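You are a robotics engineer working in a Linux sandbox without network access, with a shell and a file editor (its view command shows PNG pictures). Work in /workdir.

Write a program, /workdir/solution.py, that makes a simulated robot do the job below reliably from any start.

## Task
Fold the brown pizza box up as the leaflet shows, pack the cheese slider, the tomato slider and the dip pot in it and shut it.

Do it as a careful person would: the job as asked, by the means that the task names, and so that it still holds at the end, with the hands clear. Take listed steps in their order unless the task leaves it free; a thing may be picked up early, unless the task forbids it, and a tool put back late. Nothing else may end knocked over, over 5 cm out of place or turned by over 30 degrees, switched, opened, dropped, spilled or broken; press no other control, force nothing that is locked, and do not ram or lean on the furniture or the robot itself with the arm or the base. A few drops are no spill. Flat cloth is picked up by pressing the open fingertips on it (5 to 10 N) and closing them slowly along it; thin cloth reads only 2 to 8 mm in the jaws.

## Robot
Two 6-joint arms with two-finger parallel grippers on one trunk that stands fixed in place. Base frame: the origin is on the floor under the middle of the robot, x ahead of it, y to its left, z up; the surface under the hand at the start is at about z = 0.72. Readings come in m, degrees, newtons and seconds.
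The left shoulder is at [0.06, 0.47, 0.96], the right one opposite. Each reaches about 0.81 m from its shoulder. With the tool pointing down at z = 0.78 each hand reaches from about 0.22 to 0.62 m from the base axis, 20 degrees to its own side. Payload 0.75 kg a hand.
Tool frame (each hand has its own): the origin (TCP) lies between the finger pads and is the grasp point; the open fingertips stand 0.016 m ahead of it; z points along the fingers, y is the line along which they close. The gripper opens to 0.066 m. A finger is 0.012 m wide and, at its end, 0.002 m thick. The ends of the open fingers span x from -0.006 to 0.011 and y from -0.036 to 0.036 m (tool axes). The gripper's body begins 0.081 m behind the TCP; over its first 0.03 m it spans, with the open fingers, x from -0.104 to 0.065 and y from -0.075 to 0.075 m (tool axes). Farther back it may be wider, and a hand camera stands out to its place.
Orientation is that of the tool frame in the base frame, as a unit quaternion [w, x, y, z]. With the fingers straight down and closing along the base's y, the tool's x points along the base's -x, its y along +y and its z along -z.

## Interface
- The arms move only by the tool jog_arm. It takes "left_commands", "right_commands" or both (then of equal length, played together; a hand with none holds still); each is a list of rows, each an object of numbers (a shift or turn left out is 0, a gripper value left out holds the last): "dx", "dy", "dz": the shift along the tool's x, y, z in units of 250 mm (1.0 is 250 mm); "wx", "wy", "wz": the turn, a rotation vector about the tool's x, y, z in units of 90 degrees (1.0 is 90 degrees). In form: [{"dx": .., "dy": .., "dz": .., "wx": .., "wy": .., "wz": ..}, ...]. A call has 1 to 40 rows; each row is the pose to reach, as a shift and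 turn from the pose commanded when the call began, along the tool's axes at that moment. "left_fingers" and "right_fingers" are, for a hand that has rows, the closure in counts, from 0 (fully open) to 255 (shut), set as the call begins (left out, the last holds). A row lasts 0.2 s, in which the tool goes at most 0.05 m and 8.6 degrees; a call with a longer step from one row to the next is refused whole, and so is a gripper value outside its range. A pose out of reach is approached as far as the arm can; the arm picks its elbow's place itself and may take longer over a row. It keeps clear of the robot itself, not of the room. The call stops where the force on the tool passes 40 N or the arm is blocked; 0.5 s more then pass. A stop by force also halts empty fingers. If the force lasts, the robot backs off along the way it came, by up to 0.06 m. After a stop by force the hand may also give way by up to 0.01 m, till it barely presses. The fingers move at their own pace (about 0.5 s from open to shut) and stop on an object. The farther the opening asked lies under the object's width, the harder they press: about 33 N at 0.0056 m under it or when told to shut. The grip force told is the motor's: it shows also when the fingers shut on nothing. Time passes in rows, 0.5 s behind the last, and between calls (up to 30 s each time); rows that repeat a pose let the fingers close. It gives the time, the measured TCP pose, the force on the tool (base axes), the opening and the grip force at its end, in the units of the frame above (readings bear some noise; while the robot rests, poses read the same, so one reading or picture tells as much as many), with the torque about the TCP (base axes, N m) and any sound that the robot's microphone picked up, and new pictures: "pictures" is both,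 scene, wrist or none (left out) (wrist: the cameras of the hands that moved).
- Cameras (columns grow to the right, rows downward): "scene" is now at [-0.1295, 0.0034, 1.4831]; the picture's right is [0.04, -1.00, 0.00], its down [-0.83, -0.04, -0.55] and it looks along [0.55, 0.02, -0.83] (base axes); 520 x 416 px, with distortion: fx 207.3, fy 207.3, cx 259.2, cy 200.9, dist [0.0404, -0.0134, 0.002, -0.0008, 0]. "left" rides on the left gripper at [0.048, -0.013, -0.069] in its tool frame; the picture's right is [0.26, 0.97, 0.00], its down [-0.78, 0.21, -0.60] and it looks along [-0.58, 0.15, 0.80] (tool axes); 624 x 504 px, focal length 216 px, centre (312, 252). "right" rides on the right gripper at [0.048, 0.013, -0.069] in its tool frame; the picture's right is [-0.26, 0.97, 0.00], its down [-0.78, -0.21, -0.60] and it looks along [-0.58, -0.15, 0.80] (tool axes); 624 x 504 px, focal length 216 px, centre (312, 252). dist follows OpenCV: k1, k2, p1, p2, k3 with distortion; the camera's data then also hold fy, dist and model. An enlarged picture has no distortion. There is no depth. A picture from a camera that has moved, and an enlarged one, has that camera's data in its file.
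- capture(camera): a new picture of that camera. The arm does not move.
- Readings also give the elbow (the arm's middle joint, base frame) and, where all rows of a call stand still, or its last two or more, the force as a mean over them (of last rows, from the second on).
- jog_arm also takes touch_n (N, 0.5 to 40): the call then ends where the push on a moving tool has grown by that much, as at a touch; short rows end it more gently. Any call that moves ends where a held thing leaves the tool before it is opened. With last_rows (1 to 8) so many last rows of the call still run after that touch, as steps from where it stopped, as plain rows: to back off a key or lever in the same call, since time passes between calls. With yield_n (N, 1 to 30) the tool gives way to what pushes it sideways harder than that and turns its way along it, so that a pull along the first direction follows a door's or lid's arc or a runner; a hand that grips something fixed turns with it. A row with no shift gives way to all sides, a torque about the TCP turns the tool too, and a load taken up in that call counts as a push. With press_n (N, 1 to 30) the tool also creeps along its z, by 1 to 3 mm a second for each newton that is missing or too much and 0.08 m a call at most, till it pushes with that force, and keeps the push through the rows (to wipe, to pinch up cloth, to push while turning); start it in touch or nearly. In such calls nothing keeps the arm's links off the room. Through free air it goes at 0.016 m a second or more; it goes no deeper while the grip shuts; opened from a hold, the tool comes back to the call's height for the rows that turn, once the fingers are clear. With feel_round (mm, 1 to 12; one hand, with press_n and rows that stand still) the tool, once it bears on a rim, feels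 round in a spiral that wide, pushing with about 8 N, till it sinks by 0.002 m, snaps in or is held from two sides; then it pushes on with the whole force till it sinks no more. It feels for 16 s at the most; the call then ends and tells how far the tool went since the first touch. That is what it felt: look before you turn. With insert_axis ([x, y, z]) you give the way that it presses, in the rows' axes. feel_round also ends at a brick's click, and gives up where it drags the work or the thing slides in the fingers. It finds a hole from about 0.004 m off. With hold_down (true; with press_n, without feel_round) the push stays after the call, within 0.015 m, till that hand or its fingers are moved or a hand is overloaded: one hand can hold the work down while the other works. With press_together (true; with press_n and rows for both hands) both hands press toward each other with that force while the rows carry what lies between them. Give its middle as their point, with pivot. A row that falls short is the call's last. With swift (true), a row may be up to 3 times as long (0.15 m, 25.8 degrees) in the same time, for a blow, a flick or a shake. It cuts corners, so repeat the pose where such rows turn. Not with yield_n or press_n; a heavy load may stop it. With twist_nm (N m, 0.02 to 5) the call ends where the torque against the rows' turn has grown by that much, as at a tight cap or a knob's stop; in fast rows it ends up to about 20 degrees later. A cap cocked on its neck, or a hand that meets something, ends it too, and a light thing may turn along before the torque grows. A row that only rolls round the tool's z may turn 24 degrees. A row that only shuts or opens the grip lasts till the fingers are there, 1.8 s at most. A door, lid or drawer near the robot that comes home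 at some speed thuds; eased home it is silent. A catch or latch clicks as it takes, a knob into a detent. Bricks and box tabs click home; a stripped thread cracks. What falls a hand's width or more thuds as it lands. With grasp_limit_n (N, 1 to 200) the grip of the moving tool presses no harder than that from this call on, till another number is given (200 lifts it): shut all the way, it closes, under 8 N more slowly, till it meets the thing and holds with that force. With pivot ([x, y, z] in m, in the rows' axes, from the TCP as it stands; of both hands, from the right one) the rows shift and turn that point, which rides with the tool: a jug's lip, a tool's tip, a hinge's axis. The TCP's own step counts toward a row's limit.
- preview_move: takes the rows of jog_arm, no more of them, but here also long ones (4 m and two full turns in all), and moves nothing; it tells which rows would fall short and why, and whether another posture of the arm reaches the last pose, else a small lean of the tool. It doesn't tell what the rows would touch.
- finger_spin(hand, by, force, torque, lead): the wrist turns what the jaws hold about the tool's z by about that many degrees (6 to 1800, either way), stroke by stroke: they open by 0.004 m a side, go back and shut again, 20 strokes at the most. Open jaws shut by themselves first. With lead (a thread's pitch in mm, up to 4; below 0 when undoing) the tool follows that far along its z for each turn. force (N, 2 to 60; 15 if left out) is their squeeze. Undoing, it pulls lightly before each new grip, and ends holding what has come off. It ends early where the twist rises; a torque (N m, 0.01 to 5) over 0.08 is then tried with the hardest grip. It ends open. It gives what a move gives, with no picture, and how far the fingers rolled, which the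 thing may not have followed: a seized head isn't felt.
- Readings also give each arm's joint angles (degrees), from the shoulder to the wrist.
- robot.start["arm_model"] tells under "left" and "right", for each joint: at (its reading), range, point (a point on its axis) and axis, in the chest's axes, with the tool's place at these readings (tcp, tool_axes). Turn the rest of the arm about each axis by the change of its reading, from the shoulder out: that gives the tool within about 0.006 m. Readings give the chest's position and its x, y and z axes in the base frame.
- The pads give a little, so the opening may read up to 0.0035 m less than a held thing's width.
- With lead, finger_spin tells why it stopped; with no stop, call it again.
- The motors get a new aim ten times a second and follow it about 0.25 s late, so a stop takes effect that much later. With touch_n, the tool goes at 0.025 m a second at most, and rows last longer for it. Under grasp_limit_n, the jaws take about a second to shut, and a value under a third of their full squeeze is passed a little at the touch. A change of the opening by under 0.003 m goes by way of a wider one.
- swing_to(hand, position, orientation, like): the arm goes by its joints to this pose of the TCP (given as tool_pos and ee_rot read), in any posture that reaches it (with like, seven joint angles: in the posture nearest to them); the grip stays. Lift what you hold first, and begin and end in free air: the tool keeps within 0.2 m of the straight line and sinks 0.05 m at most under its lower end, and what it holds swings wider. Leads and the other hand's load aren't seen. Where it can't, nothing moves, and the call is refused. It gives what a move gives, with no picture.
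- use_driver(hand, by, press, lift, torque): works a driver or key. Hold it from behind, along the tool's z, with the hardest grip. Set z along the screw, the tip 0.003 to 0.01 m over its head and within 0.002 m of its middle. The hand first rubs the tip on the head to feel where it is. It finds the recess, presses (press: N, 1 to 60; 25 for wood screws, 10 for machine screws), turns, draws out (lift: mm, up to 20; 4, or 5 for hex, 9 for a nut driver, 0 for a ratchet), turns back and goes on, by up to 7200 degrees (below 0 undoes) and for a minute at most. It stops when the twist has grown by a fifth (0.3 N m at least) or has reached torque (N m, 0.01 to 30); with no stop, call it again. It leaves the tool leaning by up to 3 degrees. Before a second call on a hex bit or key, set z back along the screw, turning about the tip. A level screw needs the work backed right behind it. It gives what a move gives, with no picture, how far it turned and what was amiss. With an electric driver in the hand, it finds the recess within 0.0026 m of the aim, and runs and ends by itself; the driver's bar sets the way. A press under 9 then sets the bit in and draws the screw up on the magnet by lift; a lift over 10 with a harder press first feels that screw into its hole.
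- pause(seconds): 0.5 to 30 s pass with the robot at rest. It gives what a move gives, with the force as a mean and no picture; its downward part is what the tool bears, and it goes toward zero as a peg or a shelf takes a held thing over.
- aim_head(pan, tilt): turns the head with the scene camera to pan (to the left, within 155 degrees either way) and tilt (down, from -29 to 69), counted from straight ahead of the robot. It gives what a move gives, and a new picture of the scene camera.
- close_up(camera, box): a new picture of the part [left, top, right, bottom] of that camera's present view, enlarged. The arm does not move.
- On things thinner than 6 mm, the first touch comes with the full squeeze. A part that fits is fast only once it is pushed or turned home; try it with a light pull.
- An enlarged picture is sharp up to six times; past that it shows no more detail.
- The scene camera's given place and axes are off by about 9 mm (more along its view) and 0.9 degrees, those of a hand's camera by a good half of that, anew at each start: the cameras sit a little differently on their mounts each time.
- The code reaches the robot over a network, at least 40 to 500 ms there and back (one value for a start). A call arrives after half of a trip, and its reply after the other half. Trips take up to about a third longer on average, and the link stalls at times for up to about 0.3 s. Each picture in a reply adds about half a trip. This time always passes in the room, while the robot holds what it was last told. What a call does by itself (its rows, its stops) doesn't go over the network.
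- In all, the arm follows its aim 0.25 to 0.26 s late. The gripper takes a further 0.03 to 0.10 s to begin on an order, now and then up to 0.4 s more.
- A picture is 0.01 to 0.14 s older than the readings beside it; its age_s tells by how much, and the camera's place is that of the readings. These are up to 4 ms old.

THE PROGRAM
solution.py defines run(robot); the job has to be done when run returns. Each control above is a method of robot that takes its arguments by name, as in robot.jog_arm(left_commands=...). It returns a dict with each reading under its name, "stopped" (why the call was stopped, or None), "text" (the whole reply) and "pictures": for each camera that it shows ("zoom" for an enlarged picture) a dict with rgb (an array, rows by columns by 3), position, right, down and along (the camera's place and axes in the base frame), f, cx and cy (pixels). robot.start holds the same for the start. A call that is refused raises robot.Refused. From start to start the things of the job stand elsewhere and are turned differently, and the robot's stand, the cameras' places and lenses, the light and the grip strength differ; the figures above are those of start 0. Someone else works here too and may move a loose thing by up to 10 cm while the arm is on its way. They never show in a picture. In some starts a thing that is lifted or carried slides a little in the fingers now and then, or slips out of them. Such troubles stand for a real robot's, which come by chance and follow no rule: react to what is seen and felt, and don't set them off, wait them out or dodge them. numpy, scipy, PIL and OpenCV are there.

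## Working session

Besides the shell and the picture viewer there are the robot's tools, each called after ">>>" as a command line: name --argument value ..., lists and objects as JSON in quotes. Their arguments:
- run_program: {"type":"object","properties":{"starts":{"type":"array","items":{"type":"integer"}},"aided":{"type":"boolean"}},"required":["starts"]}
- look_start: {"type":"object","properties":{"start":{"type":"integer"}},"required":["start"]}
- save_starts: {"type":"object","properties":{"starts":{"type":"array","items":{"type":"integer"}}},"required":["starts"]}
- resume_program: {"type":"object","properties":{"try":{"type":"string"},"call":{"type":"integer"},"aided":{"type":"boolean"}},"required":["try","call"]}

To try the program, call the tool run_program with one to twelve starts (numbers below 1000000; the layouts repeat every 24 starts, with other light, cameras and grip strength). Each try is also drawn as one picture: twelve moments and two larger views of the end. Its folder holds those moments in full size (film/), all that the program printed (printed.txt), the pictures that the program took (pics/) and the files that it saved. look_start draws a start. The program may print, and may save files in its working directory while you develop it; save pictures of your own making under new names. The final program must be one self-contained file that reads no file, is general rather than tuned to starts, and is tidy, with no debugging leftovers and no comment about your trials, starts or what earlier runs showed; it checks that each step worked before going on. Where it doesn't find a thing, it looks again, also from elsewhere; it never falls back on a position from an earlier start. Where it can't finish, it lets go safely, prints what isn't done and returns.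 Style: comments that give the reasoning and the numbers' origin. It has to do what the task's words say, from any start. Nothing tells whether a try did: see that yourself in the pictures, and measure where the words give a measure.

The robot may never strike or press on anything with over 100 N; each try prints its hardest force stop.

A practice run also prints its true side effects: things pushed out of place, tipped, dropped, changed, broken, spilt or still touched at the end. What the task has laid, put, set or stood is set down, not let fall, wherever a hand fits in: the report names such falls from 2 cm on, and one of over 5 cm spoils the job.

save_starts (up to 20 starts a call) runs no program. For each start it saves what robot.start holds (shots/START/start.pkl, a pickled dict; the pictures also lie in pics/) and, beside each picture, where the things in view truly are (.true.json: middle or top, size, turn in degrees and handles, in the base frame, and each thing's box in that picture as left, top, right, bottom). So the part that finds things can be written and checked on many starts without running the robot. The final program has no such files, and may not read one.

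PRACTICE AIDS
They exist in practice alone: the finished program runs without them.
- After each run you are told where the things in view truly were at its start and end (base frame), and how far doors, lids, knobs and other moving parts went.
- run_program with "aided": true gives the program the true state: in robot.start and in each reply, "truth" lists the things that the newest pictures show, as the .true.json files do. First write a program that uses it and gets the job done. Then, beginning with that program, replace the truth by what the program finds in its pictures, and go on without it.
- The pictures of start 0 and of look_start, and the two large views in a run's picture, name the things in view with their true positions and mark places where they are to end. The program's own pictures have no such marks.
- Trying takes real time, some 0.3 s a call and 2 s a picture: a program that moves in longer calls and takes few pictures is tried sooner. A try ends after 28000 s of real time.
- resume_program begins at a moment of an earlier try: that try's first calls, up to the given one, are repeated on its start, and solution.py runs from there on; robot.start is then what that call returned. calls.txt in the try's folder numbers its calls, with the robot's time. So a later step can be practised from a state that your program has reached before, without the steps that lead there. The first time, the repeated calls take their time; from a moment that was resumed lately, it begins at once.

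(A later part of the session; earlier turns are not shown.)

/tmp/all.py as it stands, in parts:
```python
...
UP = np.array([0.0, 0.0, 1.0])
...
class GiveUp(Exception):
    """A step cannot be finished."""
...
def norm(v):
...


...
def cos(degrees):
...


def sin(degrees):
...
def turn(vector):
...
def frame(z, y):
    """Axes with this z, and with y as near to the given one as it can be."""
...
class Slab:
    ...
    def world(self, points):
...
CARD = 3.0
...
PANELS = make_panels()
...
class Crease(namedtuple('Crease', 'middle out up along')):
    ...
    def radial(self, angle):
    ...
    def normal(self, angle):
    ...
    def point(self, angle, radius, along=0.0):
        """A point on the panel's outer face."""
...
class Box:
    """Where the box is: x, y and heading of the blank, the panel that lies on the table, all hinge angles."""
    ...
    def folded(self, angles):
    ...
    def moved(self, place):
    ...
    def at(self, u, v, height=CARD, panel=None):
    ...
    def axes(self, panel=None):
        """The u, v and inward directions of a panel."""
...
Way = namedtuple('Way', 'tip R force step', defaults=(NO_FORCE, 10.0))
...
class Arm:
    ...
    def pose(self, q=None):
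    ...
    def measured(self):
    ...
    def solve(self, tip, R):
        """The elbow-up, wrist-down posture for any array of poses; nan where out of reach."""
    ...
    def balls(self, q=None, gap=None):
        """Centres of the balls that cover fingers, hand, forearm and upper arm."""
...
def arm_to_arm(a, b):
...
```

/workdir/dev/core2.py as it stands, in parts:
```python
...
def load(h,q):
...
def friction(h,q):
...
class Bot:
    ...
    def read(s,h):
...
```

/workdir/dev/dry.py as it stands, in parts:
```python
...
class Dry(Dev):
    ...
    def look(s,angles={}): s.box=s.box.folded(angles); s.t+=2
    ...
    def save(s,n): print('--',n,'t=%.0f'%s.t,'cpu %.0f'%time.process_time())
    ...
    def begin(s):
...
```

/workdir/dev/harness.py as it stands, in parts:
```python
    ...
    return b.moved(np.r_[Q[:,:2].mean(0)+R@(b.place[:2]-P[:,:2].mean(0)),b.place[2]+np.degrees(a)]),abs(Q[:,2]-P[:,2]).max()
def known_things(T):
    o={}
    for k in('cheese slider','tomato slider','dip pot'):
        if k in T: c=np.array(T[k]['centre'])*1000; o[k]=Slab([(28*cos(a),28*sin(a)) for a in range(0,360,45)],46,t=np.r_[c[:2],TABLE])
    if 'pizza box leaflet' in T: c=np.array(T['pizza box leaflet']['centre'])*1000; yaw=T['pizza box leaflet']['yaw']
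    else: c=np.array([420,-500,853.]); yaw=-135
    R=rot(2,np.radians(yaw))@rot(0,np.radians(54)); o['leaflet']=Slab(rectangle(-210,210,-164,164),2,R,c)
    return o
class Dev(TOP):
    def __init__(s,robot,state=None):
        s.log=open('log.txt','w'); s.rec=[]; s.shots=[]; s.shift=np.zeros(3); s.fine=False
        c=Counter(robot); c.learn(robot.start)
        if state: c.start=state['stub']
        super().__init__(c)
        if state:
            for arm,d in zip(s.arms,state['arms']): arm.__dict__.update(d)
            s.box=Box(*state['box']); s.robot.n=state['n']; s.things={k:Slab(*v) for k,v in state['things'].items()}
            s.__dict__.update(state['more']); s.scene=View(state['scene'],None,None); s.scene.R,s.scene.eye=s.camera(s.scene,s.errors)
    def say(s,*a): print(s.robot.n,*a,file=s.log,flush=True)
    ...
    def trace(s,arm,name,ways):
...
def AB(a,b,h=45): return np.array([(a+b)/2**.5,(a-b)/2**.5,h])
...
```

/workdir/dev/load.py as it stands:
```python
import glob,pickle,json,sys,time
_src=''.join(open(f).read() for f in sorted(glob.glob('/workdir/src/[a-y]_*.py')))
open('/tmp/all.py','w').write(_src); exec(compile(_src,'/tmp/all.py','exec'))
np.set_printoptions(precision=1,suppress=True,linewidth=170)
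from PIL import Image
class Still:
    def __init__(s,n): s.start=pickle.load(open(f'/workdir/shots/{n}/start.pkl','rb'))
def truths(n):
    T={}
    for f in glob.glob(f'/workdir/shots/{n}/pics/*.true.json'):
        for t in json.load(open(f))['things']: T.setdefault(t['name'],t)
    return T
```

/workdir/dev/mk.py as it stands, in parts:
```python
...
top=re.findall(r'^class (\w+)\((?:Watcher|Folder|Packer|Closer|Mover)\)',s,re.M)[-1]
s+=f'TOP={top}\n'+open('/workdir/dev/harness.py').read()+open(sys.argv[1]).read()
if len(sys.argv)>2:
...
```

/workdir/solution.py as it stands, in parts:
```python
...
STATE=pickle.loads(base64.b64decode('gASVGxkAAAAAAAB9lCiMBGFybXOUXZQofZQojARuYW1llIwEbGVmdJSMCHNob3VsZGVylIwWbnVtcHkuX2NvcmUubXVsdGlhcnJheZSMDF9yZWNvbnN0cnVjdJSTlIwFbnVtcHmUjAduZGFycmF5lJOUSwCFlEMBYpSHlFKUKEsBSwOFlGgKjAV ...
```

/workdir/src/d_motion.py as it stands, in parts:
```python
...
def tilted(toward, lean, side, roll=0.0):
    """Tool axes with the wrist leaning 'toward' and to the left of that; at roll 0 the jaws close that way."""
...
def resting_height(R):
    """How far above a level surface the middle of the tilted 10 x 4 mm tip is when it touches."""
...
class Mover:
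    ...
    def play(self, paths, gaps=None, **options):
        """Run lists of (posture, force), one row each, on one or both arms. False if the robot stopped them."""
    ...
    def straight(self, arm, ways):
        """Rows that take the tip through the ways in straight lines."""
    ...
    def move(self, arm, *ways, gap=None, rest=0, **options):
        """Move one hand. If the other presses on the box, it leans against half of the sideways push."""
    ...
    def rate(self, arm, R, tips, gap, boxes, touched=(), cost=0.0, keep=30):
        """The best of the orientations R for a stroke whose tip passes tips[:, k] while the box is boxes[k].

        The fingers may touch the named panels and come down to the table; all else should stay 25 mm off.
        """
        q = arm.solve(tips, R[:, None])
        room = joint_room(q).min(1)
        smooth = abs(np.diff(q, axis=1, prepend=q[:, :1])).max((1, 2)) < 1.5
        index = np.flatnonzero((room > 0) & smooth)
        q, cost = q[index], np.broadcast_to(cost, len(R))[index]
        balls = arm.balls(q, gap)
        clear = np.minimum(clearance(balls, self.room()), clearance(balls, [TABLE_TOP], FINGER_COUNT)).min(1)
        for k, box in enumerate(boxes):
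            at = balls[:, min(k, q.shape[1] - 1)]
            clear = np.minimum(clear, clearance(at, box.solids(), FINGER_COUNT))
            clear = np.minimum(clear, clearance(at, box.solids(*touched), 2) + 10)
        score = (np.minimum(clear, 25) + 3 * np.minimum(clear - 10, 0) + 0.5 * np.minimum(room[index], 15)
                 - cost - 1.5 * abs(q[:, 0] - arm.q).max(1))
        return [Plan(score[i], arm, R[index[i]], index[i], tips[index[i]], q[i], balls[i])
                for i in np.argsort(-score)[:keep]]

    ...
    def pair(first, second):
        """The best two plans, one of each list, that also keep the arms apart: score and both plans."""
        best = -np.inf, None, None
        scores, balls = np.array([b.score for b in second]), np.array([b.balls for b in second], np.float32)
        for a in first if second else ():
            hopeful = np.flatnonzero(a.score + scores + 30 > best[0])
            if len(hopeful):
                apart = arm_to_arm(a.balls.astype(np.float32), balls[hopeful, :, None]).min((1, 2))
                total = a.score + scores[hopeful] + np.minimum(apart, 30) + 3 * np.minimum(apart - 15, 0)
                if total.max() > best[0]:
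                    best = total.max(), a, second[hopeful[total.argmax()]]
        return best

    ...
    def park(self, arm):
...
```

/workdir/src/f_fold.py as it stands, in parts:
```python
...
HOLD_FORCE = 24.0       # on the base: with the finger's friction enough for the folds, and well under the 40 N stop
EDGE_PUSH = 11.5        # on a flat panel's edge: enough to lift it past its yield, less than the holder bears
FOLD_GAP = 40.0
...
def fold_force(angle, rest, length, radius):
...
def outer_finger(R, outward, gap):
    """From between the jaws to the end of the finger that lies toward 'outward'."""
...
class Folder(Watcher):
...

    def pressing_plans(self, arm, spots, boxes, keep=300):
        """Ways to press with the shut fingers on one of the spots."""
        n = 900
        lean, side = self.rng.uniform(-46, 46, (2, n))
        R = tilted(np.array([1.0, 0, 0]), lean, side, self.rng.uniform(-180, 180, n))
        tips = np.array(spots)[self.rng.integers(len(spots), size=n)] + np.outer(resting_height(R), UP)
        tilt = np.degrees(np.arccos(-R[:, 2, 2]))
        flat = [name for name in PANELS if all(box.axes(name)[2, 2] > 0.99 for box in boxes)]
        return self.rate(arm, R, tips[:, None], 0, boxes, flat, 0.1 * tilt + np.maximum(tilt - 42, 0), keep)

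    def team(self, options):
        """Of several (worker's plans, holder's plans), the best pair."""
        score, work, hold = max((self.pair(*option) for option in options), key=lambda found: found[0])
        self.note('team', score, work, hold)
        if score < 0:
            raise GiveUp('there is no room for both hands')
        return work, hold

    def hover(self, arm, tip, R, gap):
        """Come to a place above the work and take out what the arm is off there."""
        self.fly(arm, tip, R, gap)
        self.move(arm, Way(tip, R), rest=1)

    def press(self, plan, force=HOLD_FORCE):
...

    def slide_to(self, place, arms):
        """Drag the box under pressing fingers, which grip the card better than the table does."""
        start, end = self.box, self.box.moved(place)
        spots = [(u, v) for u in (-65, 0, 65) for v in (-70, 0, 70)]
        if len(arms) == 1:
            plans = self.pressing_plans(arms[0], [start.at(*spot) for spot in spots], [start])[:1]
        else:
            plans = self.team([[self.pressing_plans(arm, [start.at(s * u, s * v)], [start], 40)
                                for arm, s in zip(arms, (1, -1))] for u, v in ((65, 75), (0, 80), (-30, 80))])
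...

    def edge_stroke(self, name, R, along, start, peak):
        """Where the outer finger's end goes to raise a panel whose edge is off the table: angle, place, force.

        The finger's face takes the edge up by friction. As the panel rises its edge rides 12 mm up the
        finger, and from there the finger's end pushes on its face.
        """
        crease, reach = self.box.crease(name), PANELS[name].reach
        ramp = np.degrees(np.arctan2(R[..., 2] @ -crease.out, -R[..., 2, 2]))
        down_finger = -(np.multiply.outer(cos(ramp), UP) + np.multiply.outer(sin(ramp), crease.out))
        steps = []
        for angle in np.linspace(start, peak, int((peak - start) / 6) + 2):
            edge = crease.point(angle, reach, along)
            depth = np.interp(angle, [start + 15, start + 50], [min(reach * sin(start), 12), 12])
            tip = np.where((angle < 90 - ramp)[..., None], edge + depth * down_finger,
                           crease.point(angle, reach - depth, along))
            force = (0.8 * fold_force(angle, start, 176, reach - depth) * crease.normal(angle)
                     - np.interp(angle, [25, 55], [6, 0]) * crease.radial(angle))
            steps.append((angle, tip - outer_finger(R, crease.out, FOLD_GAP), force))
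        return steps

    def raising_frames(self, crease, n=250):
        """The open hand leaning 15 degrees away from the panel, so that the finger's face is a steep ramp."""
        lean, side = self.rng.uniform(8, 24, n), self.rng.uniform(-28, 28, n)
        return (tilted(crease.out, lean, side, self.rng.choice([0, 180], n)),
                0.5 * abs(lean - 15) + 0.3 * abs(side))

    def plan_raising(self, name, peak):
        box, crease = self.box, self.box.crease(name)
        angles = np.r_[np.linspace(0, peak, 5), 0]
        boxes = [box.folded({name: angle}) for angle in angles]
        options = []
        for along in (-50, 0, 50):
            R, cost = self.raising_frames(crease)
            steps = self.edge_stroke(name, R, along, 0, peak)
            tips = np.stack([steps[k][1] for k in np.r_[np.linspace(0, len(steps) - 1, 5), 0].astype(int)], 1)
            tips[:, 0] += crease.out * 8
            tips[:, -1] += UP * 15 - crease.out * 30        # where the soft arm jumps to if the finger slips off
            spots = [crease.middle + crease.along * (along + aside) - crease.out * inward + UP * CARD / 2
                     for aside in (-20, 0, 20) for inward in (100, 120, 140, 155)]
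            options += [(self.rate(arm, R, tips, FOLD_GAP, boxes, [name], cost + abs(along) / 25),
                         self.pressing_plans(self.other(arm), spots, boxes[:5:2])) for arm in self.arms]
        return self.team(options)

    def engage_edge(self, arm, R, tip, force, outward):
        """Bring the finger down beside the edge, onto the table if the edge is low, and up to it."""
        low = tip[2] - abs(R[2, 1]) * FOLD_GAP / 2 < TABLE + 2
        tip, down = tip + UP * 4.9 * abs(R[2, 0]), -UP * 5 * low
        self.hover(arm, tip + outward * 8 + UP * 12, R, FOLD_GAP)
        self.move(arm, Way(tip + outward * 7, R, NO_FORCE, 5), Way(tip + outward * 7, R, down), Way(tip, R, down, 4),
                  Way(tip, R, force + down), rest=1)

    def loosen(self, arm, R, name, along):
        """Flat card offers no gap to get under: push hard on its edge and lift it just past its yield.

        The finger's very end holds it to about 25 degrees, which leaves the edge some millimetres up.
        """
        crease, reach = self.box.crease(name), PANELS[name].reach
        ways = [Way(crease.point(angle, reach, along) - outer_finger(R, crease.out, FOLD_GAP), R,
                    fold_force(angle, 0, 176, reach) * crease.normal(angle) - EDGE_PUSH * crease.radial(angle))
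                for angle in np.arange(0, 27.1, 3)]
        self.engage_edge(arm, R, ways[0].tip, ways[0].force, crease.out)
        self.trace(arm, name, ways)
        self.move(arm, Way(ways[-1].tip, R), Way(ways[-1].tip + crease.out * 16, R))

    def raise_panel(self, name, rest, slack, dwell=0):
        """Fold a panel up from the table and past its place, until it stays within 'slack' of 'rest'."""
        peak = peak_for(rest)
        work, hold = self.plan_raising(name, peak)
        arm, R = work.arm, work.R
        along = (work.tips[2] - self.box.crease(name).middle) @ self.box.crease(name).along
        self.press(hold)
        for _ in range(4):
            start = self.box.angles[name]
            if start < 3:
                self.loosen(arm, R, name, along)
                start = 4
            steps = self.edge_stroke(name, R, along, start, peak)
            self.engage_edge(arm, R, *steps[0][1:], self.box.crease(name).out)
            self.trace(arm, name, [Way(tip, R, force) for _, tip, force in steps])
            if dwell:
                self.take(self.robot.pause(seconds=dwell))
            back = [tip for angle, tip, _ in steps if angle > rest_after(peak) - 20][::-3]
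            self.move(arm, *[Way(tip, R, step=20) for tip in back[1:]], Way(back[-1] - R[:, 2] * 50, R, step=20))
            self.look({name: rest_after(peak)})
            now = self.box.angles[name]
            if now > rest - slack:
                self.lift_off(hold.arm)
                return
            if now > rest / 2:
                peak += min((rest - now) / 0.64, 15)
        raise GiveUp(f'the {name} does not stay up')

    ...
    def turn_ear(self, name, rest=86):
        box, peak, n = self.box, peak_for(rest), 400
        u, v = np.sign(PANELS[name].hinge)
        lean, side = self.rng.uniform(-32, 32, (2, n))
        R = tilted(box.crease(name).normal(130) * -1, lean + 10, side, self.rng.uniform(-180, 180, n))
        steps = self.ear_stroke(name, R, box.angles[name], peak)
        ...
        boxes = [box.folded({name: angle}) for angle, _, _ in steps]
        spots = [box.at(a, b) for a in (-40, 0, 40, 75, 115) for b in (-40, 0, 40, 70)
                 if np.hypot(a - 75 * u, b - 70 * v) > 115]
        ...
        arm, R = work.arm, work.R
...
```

```bash
cd /workdir; python3 - <<'E'
s=open('src/d_motion.py').read()
s=s.replace('''        """The best of the orientations R for a stroke whose tip passes tips[:, k] while the box is boxes[k].

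        The fingers may touch the named panels and come down to the table; all else should stay 25 mm off.
        """
        q = arm.solve(tips, R[:, None])
''','''        """The best of many strokes, whose tip passes tips[:, k] with axes R or R[:, k] while the box is boxes[k].

        The fingers may touch the named panels and come down to the table; all else should stay 25 mm off.
        """
        q = arm.solve(tips, R if R.ndim == 4 else R[:, None])
''')
s=s.replace("for i in np.argsort(-score)[:keep]]","for i in np.argsort(-score)[:keep] if clear[i] > 3]")
s=s.replace("""                total = a.score + scores[hopeful] + np.minimum(apart, 30) + 3 * np.minimum(apart - 15, 0)
""","""                total = a.score + scores[hopeful] + np.minimum(apart, 30) + 3 * np.minimum(apart - 15, 0)
                total[apart < 6] = -np.inf
""")
open('src/d_motion.py','w').write(s)

s=open('src/f_fold.py').read()
s=s.replace("EDGE_PUSH = 11.5 ","EDGE_PUSH = 9.5  ")
s=s.replace("        if score < 0:\n","        if work is None:\n")
a=s.index("    def slide_to("); b=s.index("    def edge_stroke(")
s=s[:a]+'''    def drag(self, place):
        """Drag the flat blank under two pressing fingers, which grip the card a little better than the table does.

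        They press far apart and near the corners of panels, or the table's friction would win in a turn.
        """
        start, end = self.box, self.box.moved(place)
        spots = {self.left: [(120, 80), (75, 80), (70, 130), (120, 130), (175, 75), (120, 40)],
                 self.right: [(-120, -80), (-75, -80), (-70, -130), (-120, -130), (-170, -75), (-75, -40)]}
        plans = self.team([[self.pressing_plans(arm, spots[arm], [start], 40, end) for arm in self.arms]])
        for plan in plans:
            self.press(plan, 12)
        aims = {plan.arm: plan.tips[0] for plan in plans}
        for share in (1, 0.6, 0.6):
            left = [(plan.tips[1] - plan.arm.pose(plan.arm.measured())[0]) * [1, 1, 0] for plan in plans]
            if max(norm(left)) < 5:
                break
            paths = {}
            for plan, d in zip(plans, left):
                tips = np.linspace(aims[plan.arm], aims[plan.arm] + d * share, int(max(norm(left)) / 10) + 3)
                force = 2.5 * d / max(norm(d), 5) - UP * 12
                paths[plan.arm] = [(plan.arm.solve(tip, plan.R), force) for tip in [*tips, tips[-1]]]
                aims[plan.arm] = tips[-1]
            self.play(paths)
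        paths = {}
        for arm in self.arms:
            arm.q = arm.measured()
            tip, R = arm.pose()
            paths[arm] = self.straight(arm, [Way(tip, R), Way(tip + UP * 40, R)])
        self.play(paths)
        self.box = end

    def pinch_pose(self, box, name, along, depth, side, flip):
        """Tip and axes for the jaws astride a standing wall, 'depth' down from its top, the wrist leaning along it."""
        crease, angle = box.crease(name), box.angles[name]
        z = -np.multiply.outer(cos(side), crease.radial(angle)) - np.multiply.outer(sin(side), crease.along)
        tip = (crease.middle + crease.radial(angle) * (PANELS[name].reach - depth)
               + np.multiply.outer(along, crease.along))
        return tip, frame(z, np.multiply.outer(flip, crease.normal(angle)))

    def shift(self, place, walls):
        """Pinch one of the standing walls and slide the box along the table."""
        start, end, n = self.box, self.box.moved(place), 200
        boxes, plans = [start, start, end], []
        for name in walls:
            grasp = self.rng.uniform(-55, 55, n), 24, self.rng.uniform(-35, 35, n), self.rng.choice([-1, 1], n)
            tips, R = (np.stack(part, 1) for part in zip(*[self.pinch_pose(box, name, *grasp) for box in boxes]))
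            tips[:, 0] -= R[:, 0, :, 2] * 45
            for arm in self.arms:
                plans += self.rate(arm, R, tips, 30, boxes, [name], abs(grasp[0]) / 20 + abs(grasp[2]) / 8, 1)
        if not plans:
            raise GiveUp('no hand can get hold of the box')
        _, arm, R, _, tips, _, _ = max(plans, key=lambda plan: plan.score)
        self.make_room(arm, arm.solve(tips, R))
        self.hover(arm, tips[0], R[0], 30)
        self.move(arm, Way(tips[1], R[1]))
        self.move(arm, gap=0, rest=3)
        self.move(arm, Way(tips[1] + UP * 3, R[1]), Way(tips[2] + UP * 3, R[2]), Way(tips[2], R[2]), rest=1)
        self.box = end
        self.move(arm, gap=30, rest=2)
        self.move(arm, Way(tips[2] - R[2][:, 2] * 50, R[2], step=20))

'''+s[b:]
s=s.replace('''    def pressing_plans(self, arm, spots, boxes, keep=300):
        """Ways to press with the shut fingers on one of the spots."""
''','''    def pressing_plans(self, arm, spots, boxes, keep=300, dragged=None):
        """Ways to press with the shut fingers on one of the spots (u, v) of the panels that lie on the table."""
''')
s=s.replace('''        tips = np.array(spots)[self.rng.integers(len(spots), size=n)] + np.outer(resting_height(R), UP)
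''','''        spots = np.c_[np.array(spots)[self.rng.integers(len(spots), size=n)], CARD + resting_height(R)]
        places = [boxes[0]] + [dragged] * bool(dragged)
        tips = np.stack([box.slabs[box.ground].world(spots) for box in places], 1)
''')
s=s.replace("return self.rate(arm, R, tips[:, None], 0, boxes, flat, 0.1","return self.rate(arm, R, tips, 0, boxes + places[1:], flat, 0.1")
a=s.index("    def raising_frames("); b=s.index("    def engage_edge(")
s=s[:a]+'''    def plan_raising(self, name, peak):
        """The open hand leans 15 degrees away from the panel, so that the finger's face is a steep ramp."""
        box, crease, n = self.box, self.box.crease(name), 250
        angles = np.r_[0, np.linspace(0, peak, 5), 0]
        boxes = [box.folded({name: angle}) for angle in angles]
        options = []
        for along in (-50, 0, 50):
            lean, side = self.rng.uniform(10, 22, n), self.rng.uniform(14, 28, n) * self.rng.choice([-1, 1], n)
            flip = self.rng.choice([0, 180], n)
            R = tilted(crease.out, lean, side, flip)
            first = tilted(crease.out, np.full(n, 7.0), -3 * np.sign(side), flip + 12 * np.sign(side))
            steps = self.edge_stroke(name, R, along, 0, peak)
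            tips = np.stack([steps[k][1] for k in np.r_[0, np.linspace(0, len(steps) - 1, 5), 0].astype(int)], 1)
            tips[:, :2] += crease.out * 8
            tips[:, -1] += UP * 15 - crease.out * 40        # where the soft arm jumps to if the finger slips off
            R = np.stack([first] + [R] * 6, 1)
            spots = [(crease.middle + crease.along * (along + aside) - crease.out * inward - box.at(0, 0))
                     @ box.axes()[:2].T for aside in (-20, 0, 20) for inward in (100, 120, 140, 155)]
            cost = 0.5 * abs(lean - 15) + 0.3 * (abs(side) - 14) + abs(along) / 25
            options += [(self.rate(arm, R, tips, FOLD_GAP, boxes, [name], cost),
                         self.pressing_plans(self.other(arm), spots, boxes[1:6:2])) for arm in self.arms]
        return self.team(options)

'''+s[b:]
a=s.index("    def loosen("); b=s.index("    def raise_panel(")
s=s[:a]+'''    def loosen(self, arm, first, R, name, along):
        """Flat card offers no gap to get under: push on its edge and lift it just past its yield.

        One corner of the finger's end takes the edge up by friction. That would slip at about 15 degrees,
        so after 4 mm the hand rocks from the axes 'first' to R, which walks the other corner under the edge.
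        """
        crease, reach = self.box.crease(name), PANELS[name].reach
        corner = np.array([4.9 * np.sign(R[2, 0]), 0, 0])

        def way(angle, axes):
            return Way(crease.point(angle, reach, along) - outer_finger(axes, crease.out, FOLD_GAP) - axes @ corner, axes,
                       fold_force(angle, 0, 176, reach) * crease.normal(angle) - EDGE_PUSH * crease.radial(angle), 3)

        ways = [way(0, first), way(5, first), way(8, frame(R[:, 2], first[:, 1])), way(9, R)]
        ways += [way(angle, R) for angle in range(12, 34, 3)]
        self.engage_edge(arm, first, ways[0].tip, ways[0].force, crease.out)
        self.trace(arm, name, ways)
        self.move(arm, Way(ways[-1].tip, R), Way(ways[-1].tip + crease.out * 18, R))

'''+s[b:]
s=s.replace("""        arm, R = work.arm, work.R
        along = (work.tips[2] - self""","""        arm, (first, R) = work.arm, work.R[:2]
        along = (work.tips[2] - self""")
s=s.replace("""                self.loosen(arm, R, name, along)
                start = 4
""","""                self.loosen(arm, first, R, name, along)
                start = 6
""")
s=s.replace("spots = [box.at(a, b) for a in (-40, 0, 40, 75, 115)","spots = [(a, b) for a in (-40, 0, 40, 75, 115)")
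s=s.replace('''    def hover(self''','''    def make_room(self, arm, postures):
        """Park the other hand if it is near any of these postures."""
        other = self.other(arm)
        if arm_to_arm(arm.balls(postures), other.balls()).min() < 40:
            self.park(other)

    def hover(self''')
open('src/f_fold.py','w').write(s)
E
cat > dev/t1.py <<'E'
def test(d):
    if not STATE: d.begin()
    for k in range(3):
        e=d.box.place-AB(85,355)
        if norm(e[:2])<8 and abs(e[2])<3: break
        d.drag(AB(85,355)); d.look()
    d.save('placed')
    d.fine=6
    d.raise_panel('side-',79,6,dwell=10); d.save('side1')
    d.shift(AB(92,405),['side-']); d.look()
    d.raise_panel('side+',79,6,dwell=10); d.save('side2')
    d.fine=0
    for e in('front ear+','front ear-','back ear-','back ear+'): d.turn_ear(e)
    d.save('ears')
E
python3 - <<'E'
exec(open('/workdir/dev/load.py').read())
out=np.array([1.,0,0])
for flip in(0,180):
  for side in(16,-16):
    R=tilted(out,np.array(14.),np.array(side*1.),flip); first=tilted(out,np.array(7.),np.array(-3.*np.sign(side)),flip+12*np.sign(side)); c=np.array([4.9*np.sign(R[2,0]),0,0])
    print(flip,side,'first',first@c,'mid',frame(R[:,2],first[:,1])@c,'R',R@c)
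E
python3 dev/mk.py dev/t1.py; python3 dev/dry.py 1 0 7
```

```text
0 16 first [-1.  -4.8 -0.1] mid [-0.8 -4.6  1.5] R [ 0.3 -4.7  1.3]
0 -16 first [-1.   4.8 -0.1] mid [-0.8  4.6  1.5] R [0.3 4.7 1.3]
180 16 first [-1.  -4.8 -0.1] mid [-0.8 -4.6  1.5] R [ 0.3 -4.7  1.3]
180 -16 first [-1.   4.8 -0.1] mid [-0.8  4.6  1.5] R [0.3 4.7 1.3]
== layout 1
-- cal t=55 cpu 1
team 88 apart 105: l 28 at [120. 130.] z [-0.23, 0.09] q [-66.  55.  66. -17.  57. -16.] | r 30 at [ -70. -130.] z [-0.13, -0.1] q [ 28.  28. 122. -16.  34. -11.]
-- placed t=76 cpu 1Traceback (most recent call last):
  File "/workdir/dev/dry.py", line 39, in <module>
    try: test(d)
         ~~~~^^^
  File "/workdir/solution.py", line 1255, in test
    d.raise_panel('side-',79,6,dwell=10); d.save('side1')
    ~~~~~~~~~~~~~^^^^^^^^^^^^^^^^^^^^^^^
  File "/workdir/solution.py", line 1066, in raise_panel
    work, hold = self.plan_raising(name, peak)
                 ~~~~~~~~~~~~~~~~~^^^^^^^^^^^^
  File "/workdir/solution.py", line 1034, in plan_raising
    return self.team(options)
           ~~~~~~~~~^^^^^^^^^
  File "/workdir/solution.py", line 907, in team
    self.note('team', score, work, hold)
    ~~~~~~~~~^^^^^^^^^^^^^^^^^^^^^^^^^^^
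  File "/workdir/solution.py", line 1209, in note
    s.say(f'team {sc:.0f} apart {arm_to_arm(w.balls[:,None],h.balls).min():.0f}:',d(w),'|',d(h))
                                                                                  ~^^^
  File "/workdir/solution.py", line 1208, in <lambda>
    d=lambda p:f"{p.arm.name[0]} {p.score:.0f} at {s.local(p.tips[0])[:2].round()} z {(s.box.axes()@p.R[:,2])[:2].round(2).tolist()} q {np.degrees(p.q[0]).round()}"
                                                                                       ~~~~~~~~~~~~^~~~~~~~~
ValueError: matmul: Input operand 1 has a mismatch in its core dimension 0, with gufunc signature (n?,k),(k,m?)->(n?,m?) (size 7 is different from 3)
```

```bash
cd /workdir; sed -i 's/(s.box.axes()@p.R\[:,2\])/(s.box.axes()@p.R.reshape(-1,3,3)[-1][:,2])/' dev/harness.py; python3 dev/mk.py dev/t1.py; python3 dev/dry.py 1 0 7 | cut -c1-190
```

```text
== layout 1
-- cal t=55 cpu 1
team 88 apart 105: l 28 at [120. 130.] z [-0.23, 0.09] q [-66.  55.  66. -17.  57. -16.] | r 30 at [ -70. -130.] z [-0.13, -0.1] q [ 28.  28. 122. -16.  34. -11.]
-- placed t=76 cpu 1
team 73 apart 33: r 16 at [  50. -140.] z [-0.32, 0.25] q [ 26.  39.  97.  11.  44. -15.] | l 27 at [50. 58.] z [-0.16, -0.45] q [-68.  56.  67.   3.  29.  44.]
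-- side1 t=117 cpu 2Traceback (most recent call last):
  File "/workdir/dev/dry.py", line 39, in <module>
    try: test(d)
         ~~~~^^^
  File "/workdir/solution.py", line 1256, in test
    d.shift(AB(92,405),['side-']); d.look()
    ~~~~~~~^^^^^^^^^^^^^^^^^^^^^^
TypeError: 'numpy.ndarray' object is not callable
```

```bash
cd /workdir; sed -i 's/\.shift\b/.off/g; s/'"'shift'"'/'"'off'"'/' dev/harness.py; sed -i "s/s.__dict__.update(state\['more'\]);/s.__dict__.update({{'shift':'off'}.get(k,k):v for k,v in state['more'].items()});/" dev/harness.py; grep -n "off" dev/harness.py | cut -c1-140; python3 dev/mk.py dev/t1.py; python3 dev/dry.py 1 0 7 | cut -c1-190
```

```text
35:        s.log=open('log.txt','w'); s.rec=[]; s.shots=[]; s.off=np.zeros(3); s.fine=False
42:            s.__dict__.update({{'shift':'off'}.get(k,k):v for k,v in state['more'].items()}); s.scene=View(state['scene'],None,None); s.s
47:            more={k:getattr(s,k) for k in('errors','off','items') if hasattr(s,k)},scene=dict(right=R[:,0],down=R[:,1],along=R[:,2],posit
55:        for a in paths: s.rec.append((s.robot.n,a.name,a.q,a.measured(),a.sliding,a.force,np.array(s.reply[a.name+'_wrist_force']),a.sent
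74:        s.say('   T',tag,b.place+s.off,'' if dz is None or dz<2.5 else f'dz {dz:.0f}',' '.join(f"{SHORT(k)}={t['now']:.0f}" for k,t in so
87:        b=s.tell('look'); s.box=b.moved(b.place+s.off)
90:        s.say('found',s.box.place); s.robot.fresh={}; share=s.calibrate(); b,_=true_box(s.robot.fresh,s.box); s.off=s.box.place-b.place
91:        s.things=known_things(s.robot.known); s.say('cal share %.2f'%share,s.box.place,'off truth',s.off,list(s.things))
== layout 1
-- cal t=55 cpu 1
team 88 apart 105: l 28 at [120. 130.] z [-0.23, 0.09] q [-66.  55.  66. -17.  57. -16.] | r 30 at [ -70. -130.] z [-0.13, -0.1] q [ 28.  28. 122. -16.  34. -11.]
-- placed t=76 cpu 1
team 73 apart 33: r 16 at [  50. -140.] z [-0.32, 0.25] q [ 26.  39.  97.  11.  44. -15.] | l 27 at [50. 58.] z [-0.16, -0.45] q [-68.  56.  67.   3.  29.  44.]
-- side1 t=117 cpu 2
team none
GIVEUP there is no room for both hands
== layout 0
-- cal t=68 cpu 4
team 88 apart 148: l 28 at [120. 130.] z [-0.43, -0.09] q [-61.  54.  71. -31.  44.  98.] | r 30 at [-120. -130.] z [-0.14, 0.1] q [ 12.  26. 128.  -2.  36. -57.]
-- placed t=89 cpu 4
team 86 apart 31: r 29 at [  50. -140.] z [-0.24, 0.26] q [ 26.  39.  97.  11.  44. -15.] | l 27 at [70. 58.] z [-0.41, -0.4] q [-60.  55.  72. -39.  27.  63.]
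-- side1 t=129 cpu 5
team none
GIVEUP there is no room for both hands
== layout 7
-- cal t=62 cpu 6
team 88 apart 32: l 28 at [120. 130.] z [-0.04, -0.34] q [-68.  53.  71.  12.  39.   7.] | r 30 at [-75. -40.] z [-0.03, 0.12] q [  26.   25.  128.   11.   31. -108.]
-- placed t=83 cpu 6
team 82 apart 30: r 26 at [  50. -140.] z [0.26, 0.18] q [ 27.  42.  91.   7.  52. -35.] | l 27 at [70. 58.] z [-0.33, -0.32] q [-61.  57.  64. -23.  36. -26.]
-- side1 t=125 cpu 7
team none
GIVEUP there is no room for both hands
```

```bash
cd /workdir; cat > dev/feas.py <<'E'
exec(open('/workdir/dev/load.py').read())
TOP=[v for k,v in list(globals().items()) if isinstance(v,type) and issubclass(v,Mover)][-1]
def AB(a,b,h=45): return np.array([(a+b)/2**.5,(a-b)/2**.5,h])
class F(TOP):
    def note(s,w,*a): s.noted=a
def mk(n=0):
    f=F(Still(n)); T=truths(n); src=open('/workdir/dev/harness.py').read(); exec(src[src.index('def known_things'):src.index('class Dev')],globals()); f.things=known_things(T); return f
E
cat > /tmp/a.py <<'E'
exec(open('/workdir/dev/feas.py').read())
f=mk(0)
ot=f.team
def team(options):
    if V: print([(len(a),len(b),a and round(a[0].score),b and round(b[0].score)) for a,b in options])
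    return ot(options)
f.team=team
for a,b,h in((92,405,45),(85,355,45),(85,380,45),(92,405,55),(92,405,35),(110,400,35)):
    V=1; f.box=Box(AB(a,b,h),angles={'side-':80})
    try: w,hh=f.plan_raising('side+',138); print(a,b,h,f.noted[0],w.arm.name,w.score,hh.score)
    except GiveUp as e: print(a,b,h,e)
E
python3 /tmp/a.py
```

```text
[(0, 300, [], 31), (30, 0, 29, []), (0, 300, [], 31), (0, 0, [], []), (0, 300, [], 31), (0, 0, [], [])]
92 405 45 there is no room for both hands
[(0, 300, [], 31), (0, 3, [], -6), (0, 300, [], 31), (0, 0, [], []), (0, 300, [], 31), (0, 0, [], [])]
85 355 45 there is no room for both hands
[(30, 300, 9, 31), (30, 0, 17, []), (0, 300, [], 31), (0, 0, [], []), (0, 300, [], 31), (0, 0, [], [])]
85 380 45 63.854235400985786 left 4.9299074370706055 30.480877036180804
[(14, 300, -3, 31), (30, 0, 10, []), (0, 300, [], 31), (0, 0, [], []), (0, 300, [], 31), (0, 0, [], [])]
92 405 55 56.111990770550776 left -3.6110932128360185 29.723083983386793
[(0, 300, [], 31), (30, 0, 29, []), (0, 300, [], 31), (30, 0, 31, []), (0, 300, [], 31), (0, 0, [], [])]
92 405 35 there is no room for both hands
[(0, 300, [], 31), (30, 0, 29, []), (0, 300, [], 31), (30, 0, 31, []), (0, 300, [], 31), (0, 0, [], [])]
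110 400 35 there is no room for both hands
```

```bash
cd /workdir; sed -i 's/first = tilted(crease.out, np.full(n, 7.0), /first = tilted(crease.out, lean - 5, /' src/f_fold.py; cat > /tmp/a.py <<'E'
exec(open('/workdir/dev/feas.py').read())
f=mk(0)
for h in(38,45,52):
  for a in(75,90,105):
    o=[]
    for b in(355,370,385,400,415):
      f.box=Box(AB(a,b,h),angles={'side-':80})
      try: w,hh=f.plan_raising('side+',138); o.append('%s%3.0f/%3.0f'%(w.arm.name[0],w.score,hh.score))
      except GiveUp as e: o.append('   --   ')
    print(h,a,o)
E
python3 /tmp/a.py
```

```text
38 75 ['l -0/ 20', 'l  9/ 22', '   --   ', '   --   ', '   --   ']
38 90 ['l 16/ 21', 'l 18/ 30', 'l 16/ 26', '   --   ', '   --   ']
38 105 ['l 23/ 27', 'l 21/ 31', 'l 19/ 26', '   --   ', '   --   ']
45 75 ['   --   ', '   --   ', 'l-25/ 23', '   --   ', '   --   ']
45 90 ['   --   ', 'l  1/ 22', 'l  7/ 26', 'l 12/ 28', '   --   ']
45 105 ['l  5/ 27', 'l 12/ 30', 'l 19/ 31', 'l 17/ 29', '   --   ']
52 75 ['   --   ', '   --   ', '   --   ', '   --   ', '   --   ']
52 90 ['   --   ', '   --   ', '   --   ', 'l-17/ 30', '   --   ']
52 105 ['   --   ', 'l-23/ 23', 'l  4/ 21', 'l 10/ 30', 'l 11/ 29']
```

```bash
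cd /workdir; sed -i 's/for along in (-50, 0, 50):/for along in (-70, -35, 0, 35, 70):/' src/f_fold.py; sed -i 's/for h in(38,45,52)/for h in(41,45,49)/; s/for a in(75,90,105)/for a in(80,90,100,110)/' /tmp/a.py; python3 /tmp/a.py
```

```text
41 80 ['l 12/ 24', 'l 11/ 27', 'l  9/ 26', '   --   ', '   --   ']
41 90 ['l 14/ 22', 'l 12/ 27', 'l 10/ 27', '   --   ', '   --   ']
41 100 ['l 14/ 26', 'l 16/ 29', 'l 14/ 28', 'l  7/ 31', '   --   ']
41 110 ['l 17/ 30', 'l 17/ 28', 'l 19/ 28', 'l  7/ 25', '   --   ']
45 80 ['l -4/ 25', 'l 11/ 23', 'l  9/ 30', 'l  6/ 29', '   --   ']
45 90 ['l 10/ 29', 'l 12/ 28', 'l  9/ 29', 'l  9/ 28', '   --   ']
45 100 ['l 11/ 26', 'l 13/ 28', 'l 13/ 27', 'l  8/ 29', '   --   ']
45 110 ['l 15/ 25', 'l 12/ 31', 'l 13/ 29', 'l 17/ 25', '   --   ']
49 80 ['   --   ', 'l-10/ 29', 'l  5/ 27', 'l  8/ 31', '   --   ']
49 90 ['l-22/ 19', 'l  7/ 20', 'l 10/ 24', 'l  9/ 26', 'l  3/ 29']
49 100 ['l  4/ 29', 'l 12/ 25', 'l 11/ 30', 'l 12/ 31', 'l  6/ 27']
49 110 ['l 13/ 22', 'l 14/ 24', 'l 13/ 27', 'l 10/ 31', 'l  7/ 29']
```

```bash
cd /workdir; python3 - <<'E'
s=open('dev/t1.py').read()
s=s.replace("""    d.shift(AB(92,405),['side-']); d.look()
    d.raise_panel('side+',79,6,dwell=10); d.save('side2')
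""","""    d.shift(AB(92,378,44),['side-']); d.look()
    d.raise_panel('side+',79,6,dwell=10); d.save('side2')
    d.shift(AB(92,405),['side-','side+']); d.look()
""")
open('dev/t1.py','w').write(s)
E
python3 dev/mk.py dev/t1.py; python3 dev/dry.py 1 0 7 | cut -c1-190 | grep -v ^team; python3 dev/mk.py dev/t1.py runs/027_start1/state_placed.pkl; N=3 python3 dev/crash.py
```

```text
== layout 1
-- cal t=55 cpu 1
-- placed t=76 cpu 1
-- side1 t=116 cpu 3
-- side2 t=174 cpu 5
   CLOSE room 6 arms 87 ['right'] hover turn_ear
   CLOSE room 6 arms 87 ['right'] hover turn_ear
   CLOSE room 6 arms 45 ['right', 'left'] trace turn_ear
-- ears t=294 cpu 7
== layout 0
-- cal t=68 cpu 7
-- placed t=89 cpu 7
-- side1 t=129 cpu 9
-- side2 t=185 cpu 12
   CLOSE room 4 arms 84 ['right'] hover turn_ear
   CLOSE room 4 arms 86 ['right'] hover turn_ear
   CLOSE room 4 arms 60 ['right', 'left'] trace turn_ear
-- ears t=310 cpu 13
== layout 7
-- cal t=62 cpu 14
-- placed t=83 cpu 14
-- side1 t=124 cpu 15
-- side2 t=182 cpu 18
   CLOSE room 4 arms 84 ['right'] hover turn_ear
   CLOSE room 4 arms 86 ['right'] hover turn_ear
   CLOSE room 4 arms 60 ['right', 'left'] trace turn_ear
-- ears t=307 cpu 19
resume call 51
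146 STATE ears t=244
146 END t=244
```

>>> resume_program --try "027_start1" --call 51 --aided true

```text
start 1: the program ran to its end; ended at 354 s after 100 calls; force stops 1, the hardest at 40 N; side effects: none; picture: runs/029_start1/film.png
truly, at the start (base frame, m): brown pizza box middle [0.288, -0.219, 0.721], turned 149.0 degrees; cheese slider middle [0.539, 0.097, 0.745], turned 143.0 degrees; brown pizza box inside top [0.287, -0.221, 0.723], turned 149.0 degrees; tomato slider middle [0.487, 0.027, 0.745], turned -177.0 degrees; dip pot middle [0.592, 0.168, 0.738], turned 143.0 degrees; brown pizza box front wall middle [0.35, -0.118, 0.721], turned to -0.0 degrees (shut 90.0, open 0.0); brown pizza box left front ear middle [0.455, -0.184, 0.721], turned to -0.0 degrees (shut 90.0, open 0.0); brown pizza box left side middle [0.394, -0.284, 0.721], turned to 0.0 degrees (shut 90.0, open 0.0); brown pizza box wall top middle [0.366, -0.091, 0.721], turned to -0.0 degrees (shut 90.0, open 0.0); brown pizza box inner wall middle [0.382, -0.065, 0.721], turned to -0.0 degrees (shut 90.0, open 0.0); brown pizza box right front ear middle [0.243, -0.055, 0.721], turned to -0.0 degrees (shut 90.0, open 0.0); order tray middle [0.539, 0.097, 0.724], turned 143.0 degrees; brown pizza box back wall middle [0.226, -0.321, 0.721], turned to -0.0 degrees (shut 90.0, open 0.0); brown pizza box right side middle [0.182, -0.155, 0.721], turned to 0.0 degrees (shut 90.0, open 0.0); brown pizza box left back ear middle [0.333, -0.384, 0.721], turned to 0.0 degrees (shut 90.0, open 0.0); pizza box leaflet middle [0.407, -0.51, 0.853], turned -131.0 degrees
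truly, at the end (base frame, m): brown pizza box middle [0.362, -0.248, 0.722], turned 125.0 degrees; brown pizza box inside top [0.361, -0.249, 0.723], turned 125.0 degrees; tomato slider middle [0.487, 0.027, 0.745], turned -177.0 degrees; dip pot middle [0.592, 0.168, 0.738], turned 143.0 degrees; brown pizza box front wall middle [0.46, -0.18, 0.722], turned to 0.0 degrees (shut 90.0, open 0.0); brown pizza box right front ear middle [0.393, -0.086, 0.742], turned to 0.3 degrees (shut 90.0, open 0.0); brown pizza box right side middle [0.296, -0.154, 0.742], turned to 47.1 degrees (shut 90.0, open 0.0); brown pizza box wall top middle [0.485, -0.162, 0.722], turned to -0.1 degrees (shut 90.0, open 0.0); brown pizza box left side middle [0.419, -0.33, 0.749], turned to 82.2 degrees (shut 90.0, open 0.0); brown pizza box left front ear middle [0.516, -0.263, 0.749], turned to -0.3 degrees (shut 90.0, open 0.0); brown pizza box inner wall middle [0.51, -0.145, 0.722], turned to 0.1 degrees (shut 90.0, open 0.0); brown pizza box back wall middle [0.264, -0.316, 0.722], turned to -0.0 degrees (shut 90.0, open 0.0); brown pizza box left back ear middle [0.323, -0.398, 0.749], turned to -0.3 degrees (shut 90.0, open 0.0); brown pizza box right back ear middle [0.199, -0.219, 0.74], turned to -4.9 degrees (shut 90.0, open 0.0); brown pizza box lid middle [0.171, -0.382, 0.722], turned to 0.0 degrees (shut 90.0, open 0.0); yellow t-shirt middle [0.675, -0.29, 0.764], its own corners (two of the hem, then the upper outer ends) [[0.614, -0.362, 0.723], [0.669, -0.269, 0.722], [0.709, -0.438, 0.732], [0.584, -0.296, 0.721]], the middle of its top edge [0.775, -0.235, 0.724], 12% lying open
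truly, parts that move: brown pizza box front wall turns from 90 (shut) to 0 (open) degrees: -0 at the start, -0 to 0.6 on the way, 0 at the end; brown pizza box left front ear turns from 90 (shut) to 0 (open) degrees: -0 at the start, -9.3 to -0 on the way, -0.3 at the end; brown pizza box left side turns from 90 (shut) to 0 (open) degrees: 0 at the start, 0 to 140.6 on the way, 82.2 at the end; brown pizza box wall top turns from 90 (shut) to 0 (open) degrees: -0 at the start, -0.1 to -0 on the way, -0.1 at the end; brown pizza box inner wall turns from 90 (shut) to 0 (open) degrees: -0 at the start, -0 to 0.1 on the way, 0.1 at the end; brown pizza box right front ear turns from 90 (shut) to 0 (open) degrees: -0 at the start, -0.1 to 0.3 on the way, 0.3 at the end; brown pizza box back wall turns from 90 (shut) to 0 (open) degrees: -0 at the start, -0.5 to 0.2 on the way, -0 at the end; brown pizza box right side turns from 90 (shut) to 0 (open) degrees: 0 at the start, 0 to 87.5 on the way, 47.1 at the end
```

```bash
cd /workdir; cat $(ls -d runs/*|tail -1)/log.txt | cut -c1-200
```

```text
51 team 91 apart 119: l 30 at [175.  75.] z [-0.13, -0.25] q [-59.  48.  80.  -3.  36.  76.] | r 31 at [-75. -40.] z [-0.12, 0.14] q [  37.   27.  126.   10.   37. -119.]
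63    T look [ 302.6 -189.8   50.9]  
63 team 92 apart 155: l 30 at [120. 130.] z [-0.27, -0.0] q [-60.  50.  76. -19.  50.  58.] | r 31 at [-120. -130.] z [-0.06, 0.11] q [  19.   25.  129.    6.   33. -106.]
75    T look [ 306.5 -189.2   47.6]  
75 STATE placed t=154
75 team 71 apart 39: r 15 at [  70. -140.] z [-0.26, 0.22] q [ 27.  42.  91.  12.  48. -17.] | l 26 at [90. 44.] z [-0.01, -0.55] q [-69.  54.  73.  33.  25. 130.]
81   start r tip [  80.  -129.6    4. ] err [1.  3.8 0.8] ff [-0.   9.5 -5. ] F [ -2.1 -14.    3.3] gap 42.1 grip 6.4
82   side-=12.5 r tip [  75.7 -126.5   15.5] err [ 0.9  4.  -2.2] ff [-0.   9.5 -1.2] F [  6.5 -15.1  -4.7] gap 42.1 grip 6.7
83   side-=30.4 r tip [  75.2 -120.7   31.4] err [ 0.5  3.1 -2.3] ff [ 0.   9.  -3.6] F [  5.7 -13.5  -2. ] gap 41.6 grip 5.7
87   start r tip [  69.8 -126.1    7.1] err [-0.2  4.7  1.1] ff [ 0.   6.  -5.6] F [ 4.9 -9.5  8.2] gap 40.8 grip 2.7
88   side-=30.1 r tip [  68.2 -119.2   24.9] err [-1.8  2.1 -3.5] ff [ 0.   4.4 -0.8] F [ 6.4 -6.6 -5.4] gap 40.8 grip 2.9
89   side-=66.7 r tip [ 68.7 -92.9  45.9] err [-1.3  2.3  0.4] ff [0.  2.9 1.1] F [ 6.1 -6.4 -2.5] gap 40.6 grip 1.7
90   side-=108.5 r tip [ 69.7 -60.9  47.9] err [-0.3  7.3 -0.5] ff [ 0.   4.2 -1. ] F [ 4.3 -6.2 -3.5] gap 40.6 grip 2.3
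91   side-=136.9 r tip [ 70.4 -42.2  38. ] err [0.4 3.5 2.2] ff [ 0.   3.6 -4. ] F [-0.5 -5.2  6.8] gap 40.3 grip 1.4
96    T look [ 303.5 -186.5   46.8]  S-=83
97 STATE side1 t=218
107    T look [ 330.5 -202.3   44.2]  S-=83
107 team 65 apart 31: l 11 at [ 70. 140.] z [-0.24, -0.25] q [-70.  55.  65.   8.  53.  49.] | r 23 at [ 50. -43.] z [0.18, 0.29] q [ 29.  36. 107.  34.  36.  70.]
113   start l tip [101.4 107.1  17.4] err [ 22.4 -26.4  13.8] ff [-0.  -9.5 -5. ] F [-0.9 -2.1 -2.2] gap 40.0 grip 0.0
114   side+=0.1 l tip [ 85.2 110.4  36.9] err [ 10.4 -20.1  18.7] ff [ 0.  -9.5 -1.2] F [-0.6 -0.6 -2.4] gap 40.0 grip 0.0
115   side+=0.1 l tip [ 97.7 103.9  47.1] err [ 23.  -20.1  12.8] ff [ 0.  -9.  -3.6] F [ 0.6  0.9 -2.4] gap 40.0 grip 0.1
119   start l tip [ 70.6 131.7   7. ] err [0.6 0.9 0.6] ff [-0.  -6.  -5.6] F [ 1.  16.5  1.3] gap 41.3 grip 5.1
120   side+=1.0 l tip [ 78.8 113.4  30.5] err [ 8.8 -7.8  1.6] ff [-0.  -4.4 -0.8] F [ 1.3  2.8 -0.2] gap 40.0 grip 0.0
121   side+=1.0 l tip [76.4 88.1 50.2] err [ 6.4 -6.9  4.1] ff [-0.  -2.9  1.1] F [2.2 7.5 1.3] gap 40.0 grip 0.1
122   side+=1.0 l tip [79.6 60.6 50.9] err [ 9.6 -7.6  2. ] ff [ 0.  -4.2 -1. ] F [2.1 8.5 0.8] gap 40.0 grip 0.1
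123   side+=1.0 l tip [81.4 41.6 31.1] err [11.4 -4.2 -5.3] ff [-0.  -3.6 -4. ] F [ 2.7 10.2  1.5] gap 40.0 grip 0.1
128    T look [ 330.5 -201.8   44.4]  S+=1 S-=83
131   start l tip [ 80.  131.6   4.6] err [ 1.1 -1.9  1. ] ff [-0.  -9.5 -5. ] F [ 4.8 26.1  1.7] gap 42.4 grip 7.8
132   side+=7.6 l tip [ 75.9 130.3  11.1] err [ 1.2 -0.2 -7.2] ff [-0.  -9.5 -1.2] F [ 0.3  8.7 -5.7] gap 41.3 grip 4.4
133   side+=18.7 l tip [ 78.8 128.1  21.3] err [  4.2   4.1 -12.9] ff [ 0.  -9.  -3.6] F [-1.4  9.7 -4.8] gap 41.3 grip 4.2
137   start l tip [ 73.3 130.7   8.1] err [ 3.4 -0.   1.6] ff [-0.  -6.  -5.6] F [-1.7  8.  -0.2] gap 40.8 grip 3.1
138   side+=18.6 l tip [ 72.8 127.9  21.2] err [ 2.9  6.7 -7.7] ff [ 0.  -4.4 -0.8] F [ 2.5 11.6 -1.9] gap 41.1 grip 3.1
139   side+=63.4 l tip [66.6 96.4 47.1] err [-3.3  1.4  1. ] ff [-0.  -2.9  1.1] F [ 1.6 12.3  2. ] gap 40.8 grip 2.1
140   side+=87.5 l tip [66.5 74.7 48.4] err [-3.4  6.4 -0.4] ff [-0.  -4.2 -1. ] F [ 3.4 22.   7.2] gap 41.9 grip 5.3
141 | stopped in row 5 (left hand): the force on the tool passed its limit at 40 N (the readings are from after the stop); the commanded pose is now the measured one
141   side+=81.9 l tip [64.6 73.  30.9] err [0. 0. 0.] ff [0. 0. 0.] F [-1.7 -5.9 -0.9] gap 44.7 grip 1.2
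146    T look [ 342.3 -215.5   40.8]  BE+=-5 S+=47 S-=82
149   start l tip [ 72.2 110.9  34.2] err [ 1.1 -1.8 -1.3] ff [ 0.  -1.1 -1.2] F [1.9 7.4 1.3] gap 40.3 grip 0.0
150   side+=71.6 l tip [72.8 85.  47.8] err [ 1.7 -3.7 -0.5] ff [ 0.  -2.6  0.6] F [ 2.1 10.8  0.1] gap 40.6 grip 1.3
151   side+=72.4 l tip [79.8 53.7 56.1] err [ 8.6 -8.6  8.9] ff [-0.  -4.2 -1.7] F [ 3.8 17.9  1.8] gap 40.6 grip 0.9
151 43, in run
    try: test(d)
         ~~~~^^^
  File "solution.py", line 1257, in test
    d.raise_panel('side+',79,6,dwell=10); d.save('side2')
    ~~~~~~~~~~~~~^^^^^^^^^^^^^^^^^^^^^^^
  File "solution.py", line 1077, in raise_panel
    self.trace(arm, name, [Way(tip, R, force) for _, tip, force in steps])
    ~~~~~~~~~~^^^^^^^^^^^^^^^^^^^^^^^^^^^^^^^^^^^^^^^^^^^^^^^^^^^^^^^^^^^^
  File "solution.py", line 1225, in trace
    s.robot.fresh={}; s.move(arm,*ways[k:k+s.fine],pictures='scene'); s.show(arm,'%s=%s'%(name,s.robot.fresh.get(name,{}).get('now')))
                      ~~~~~~^^^^^^^^^^^^^^^^^^^^^^^^^^^^^^^^^^^^^^^^
  File "solution.py", line 449, in move
    rows = self.straight(arm, ways or [Way(*arm.pose(), arm.force)])
  File "solution.py", line 442, in straight
    raise GiveUp(f'the {arm.name} arm cannot follow its path')
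<run_path>.GiveUp: the left arm cannot follow its path

151 END t=353
```

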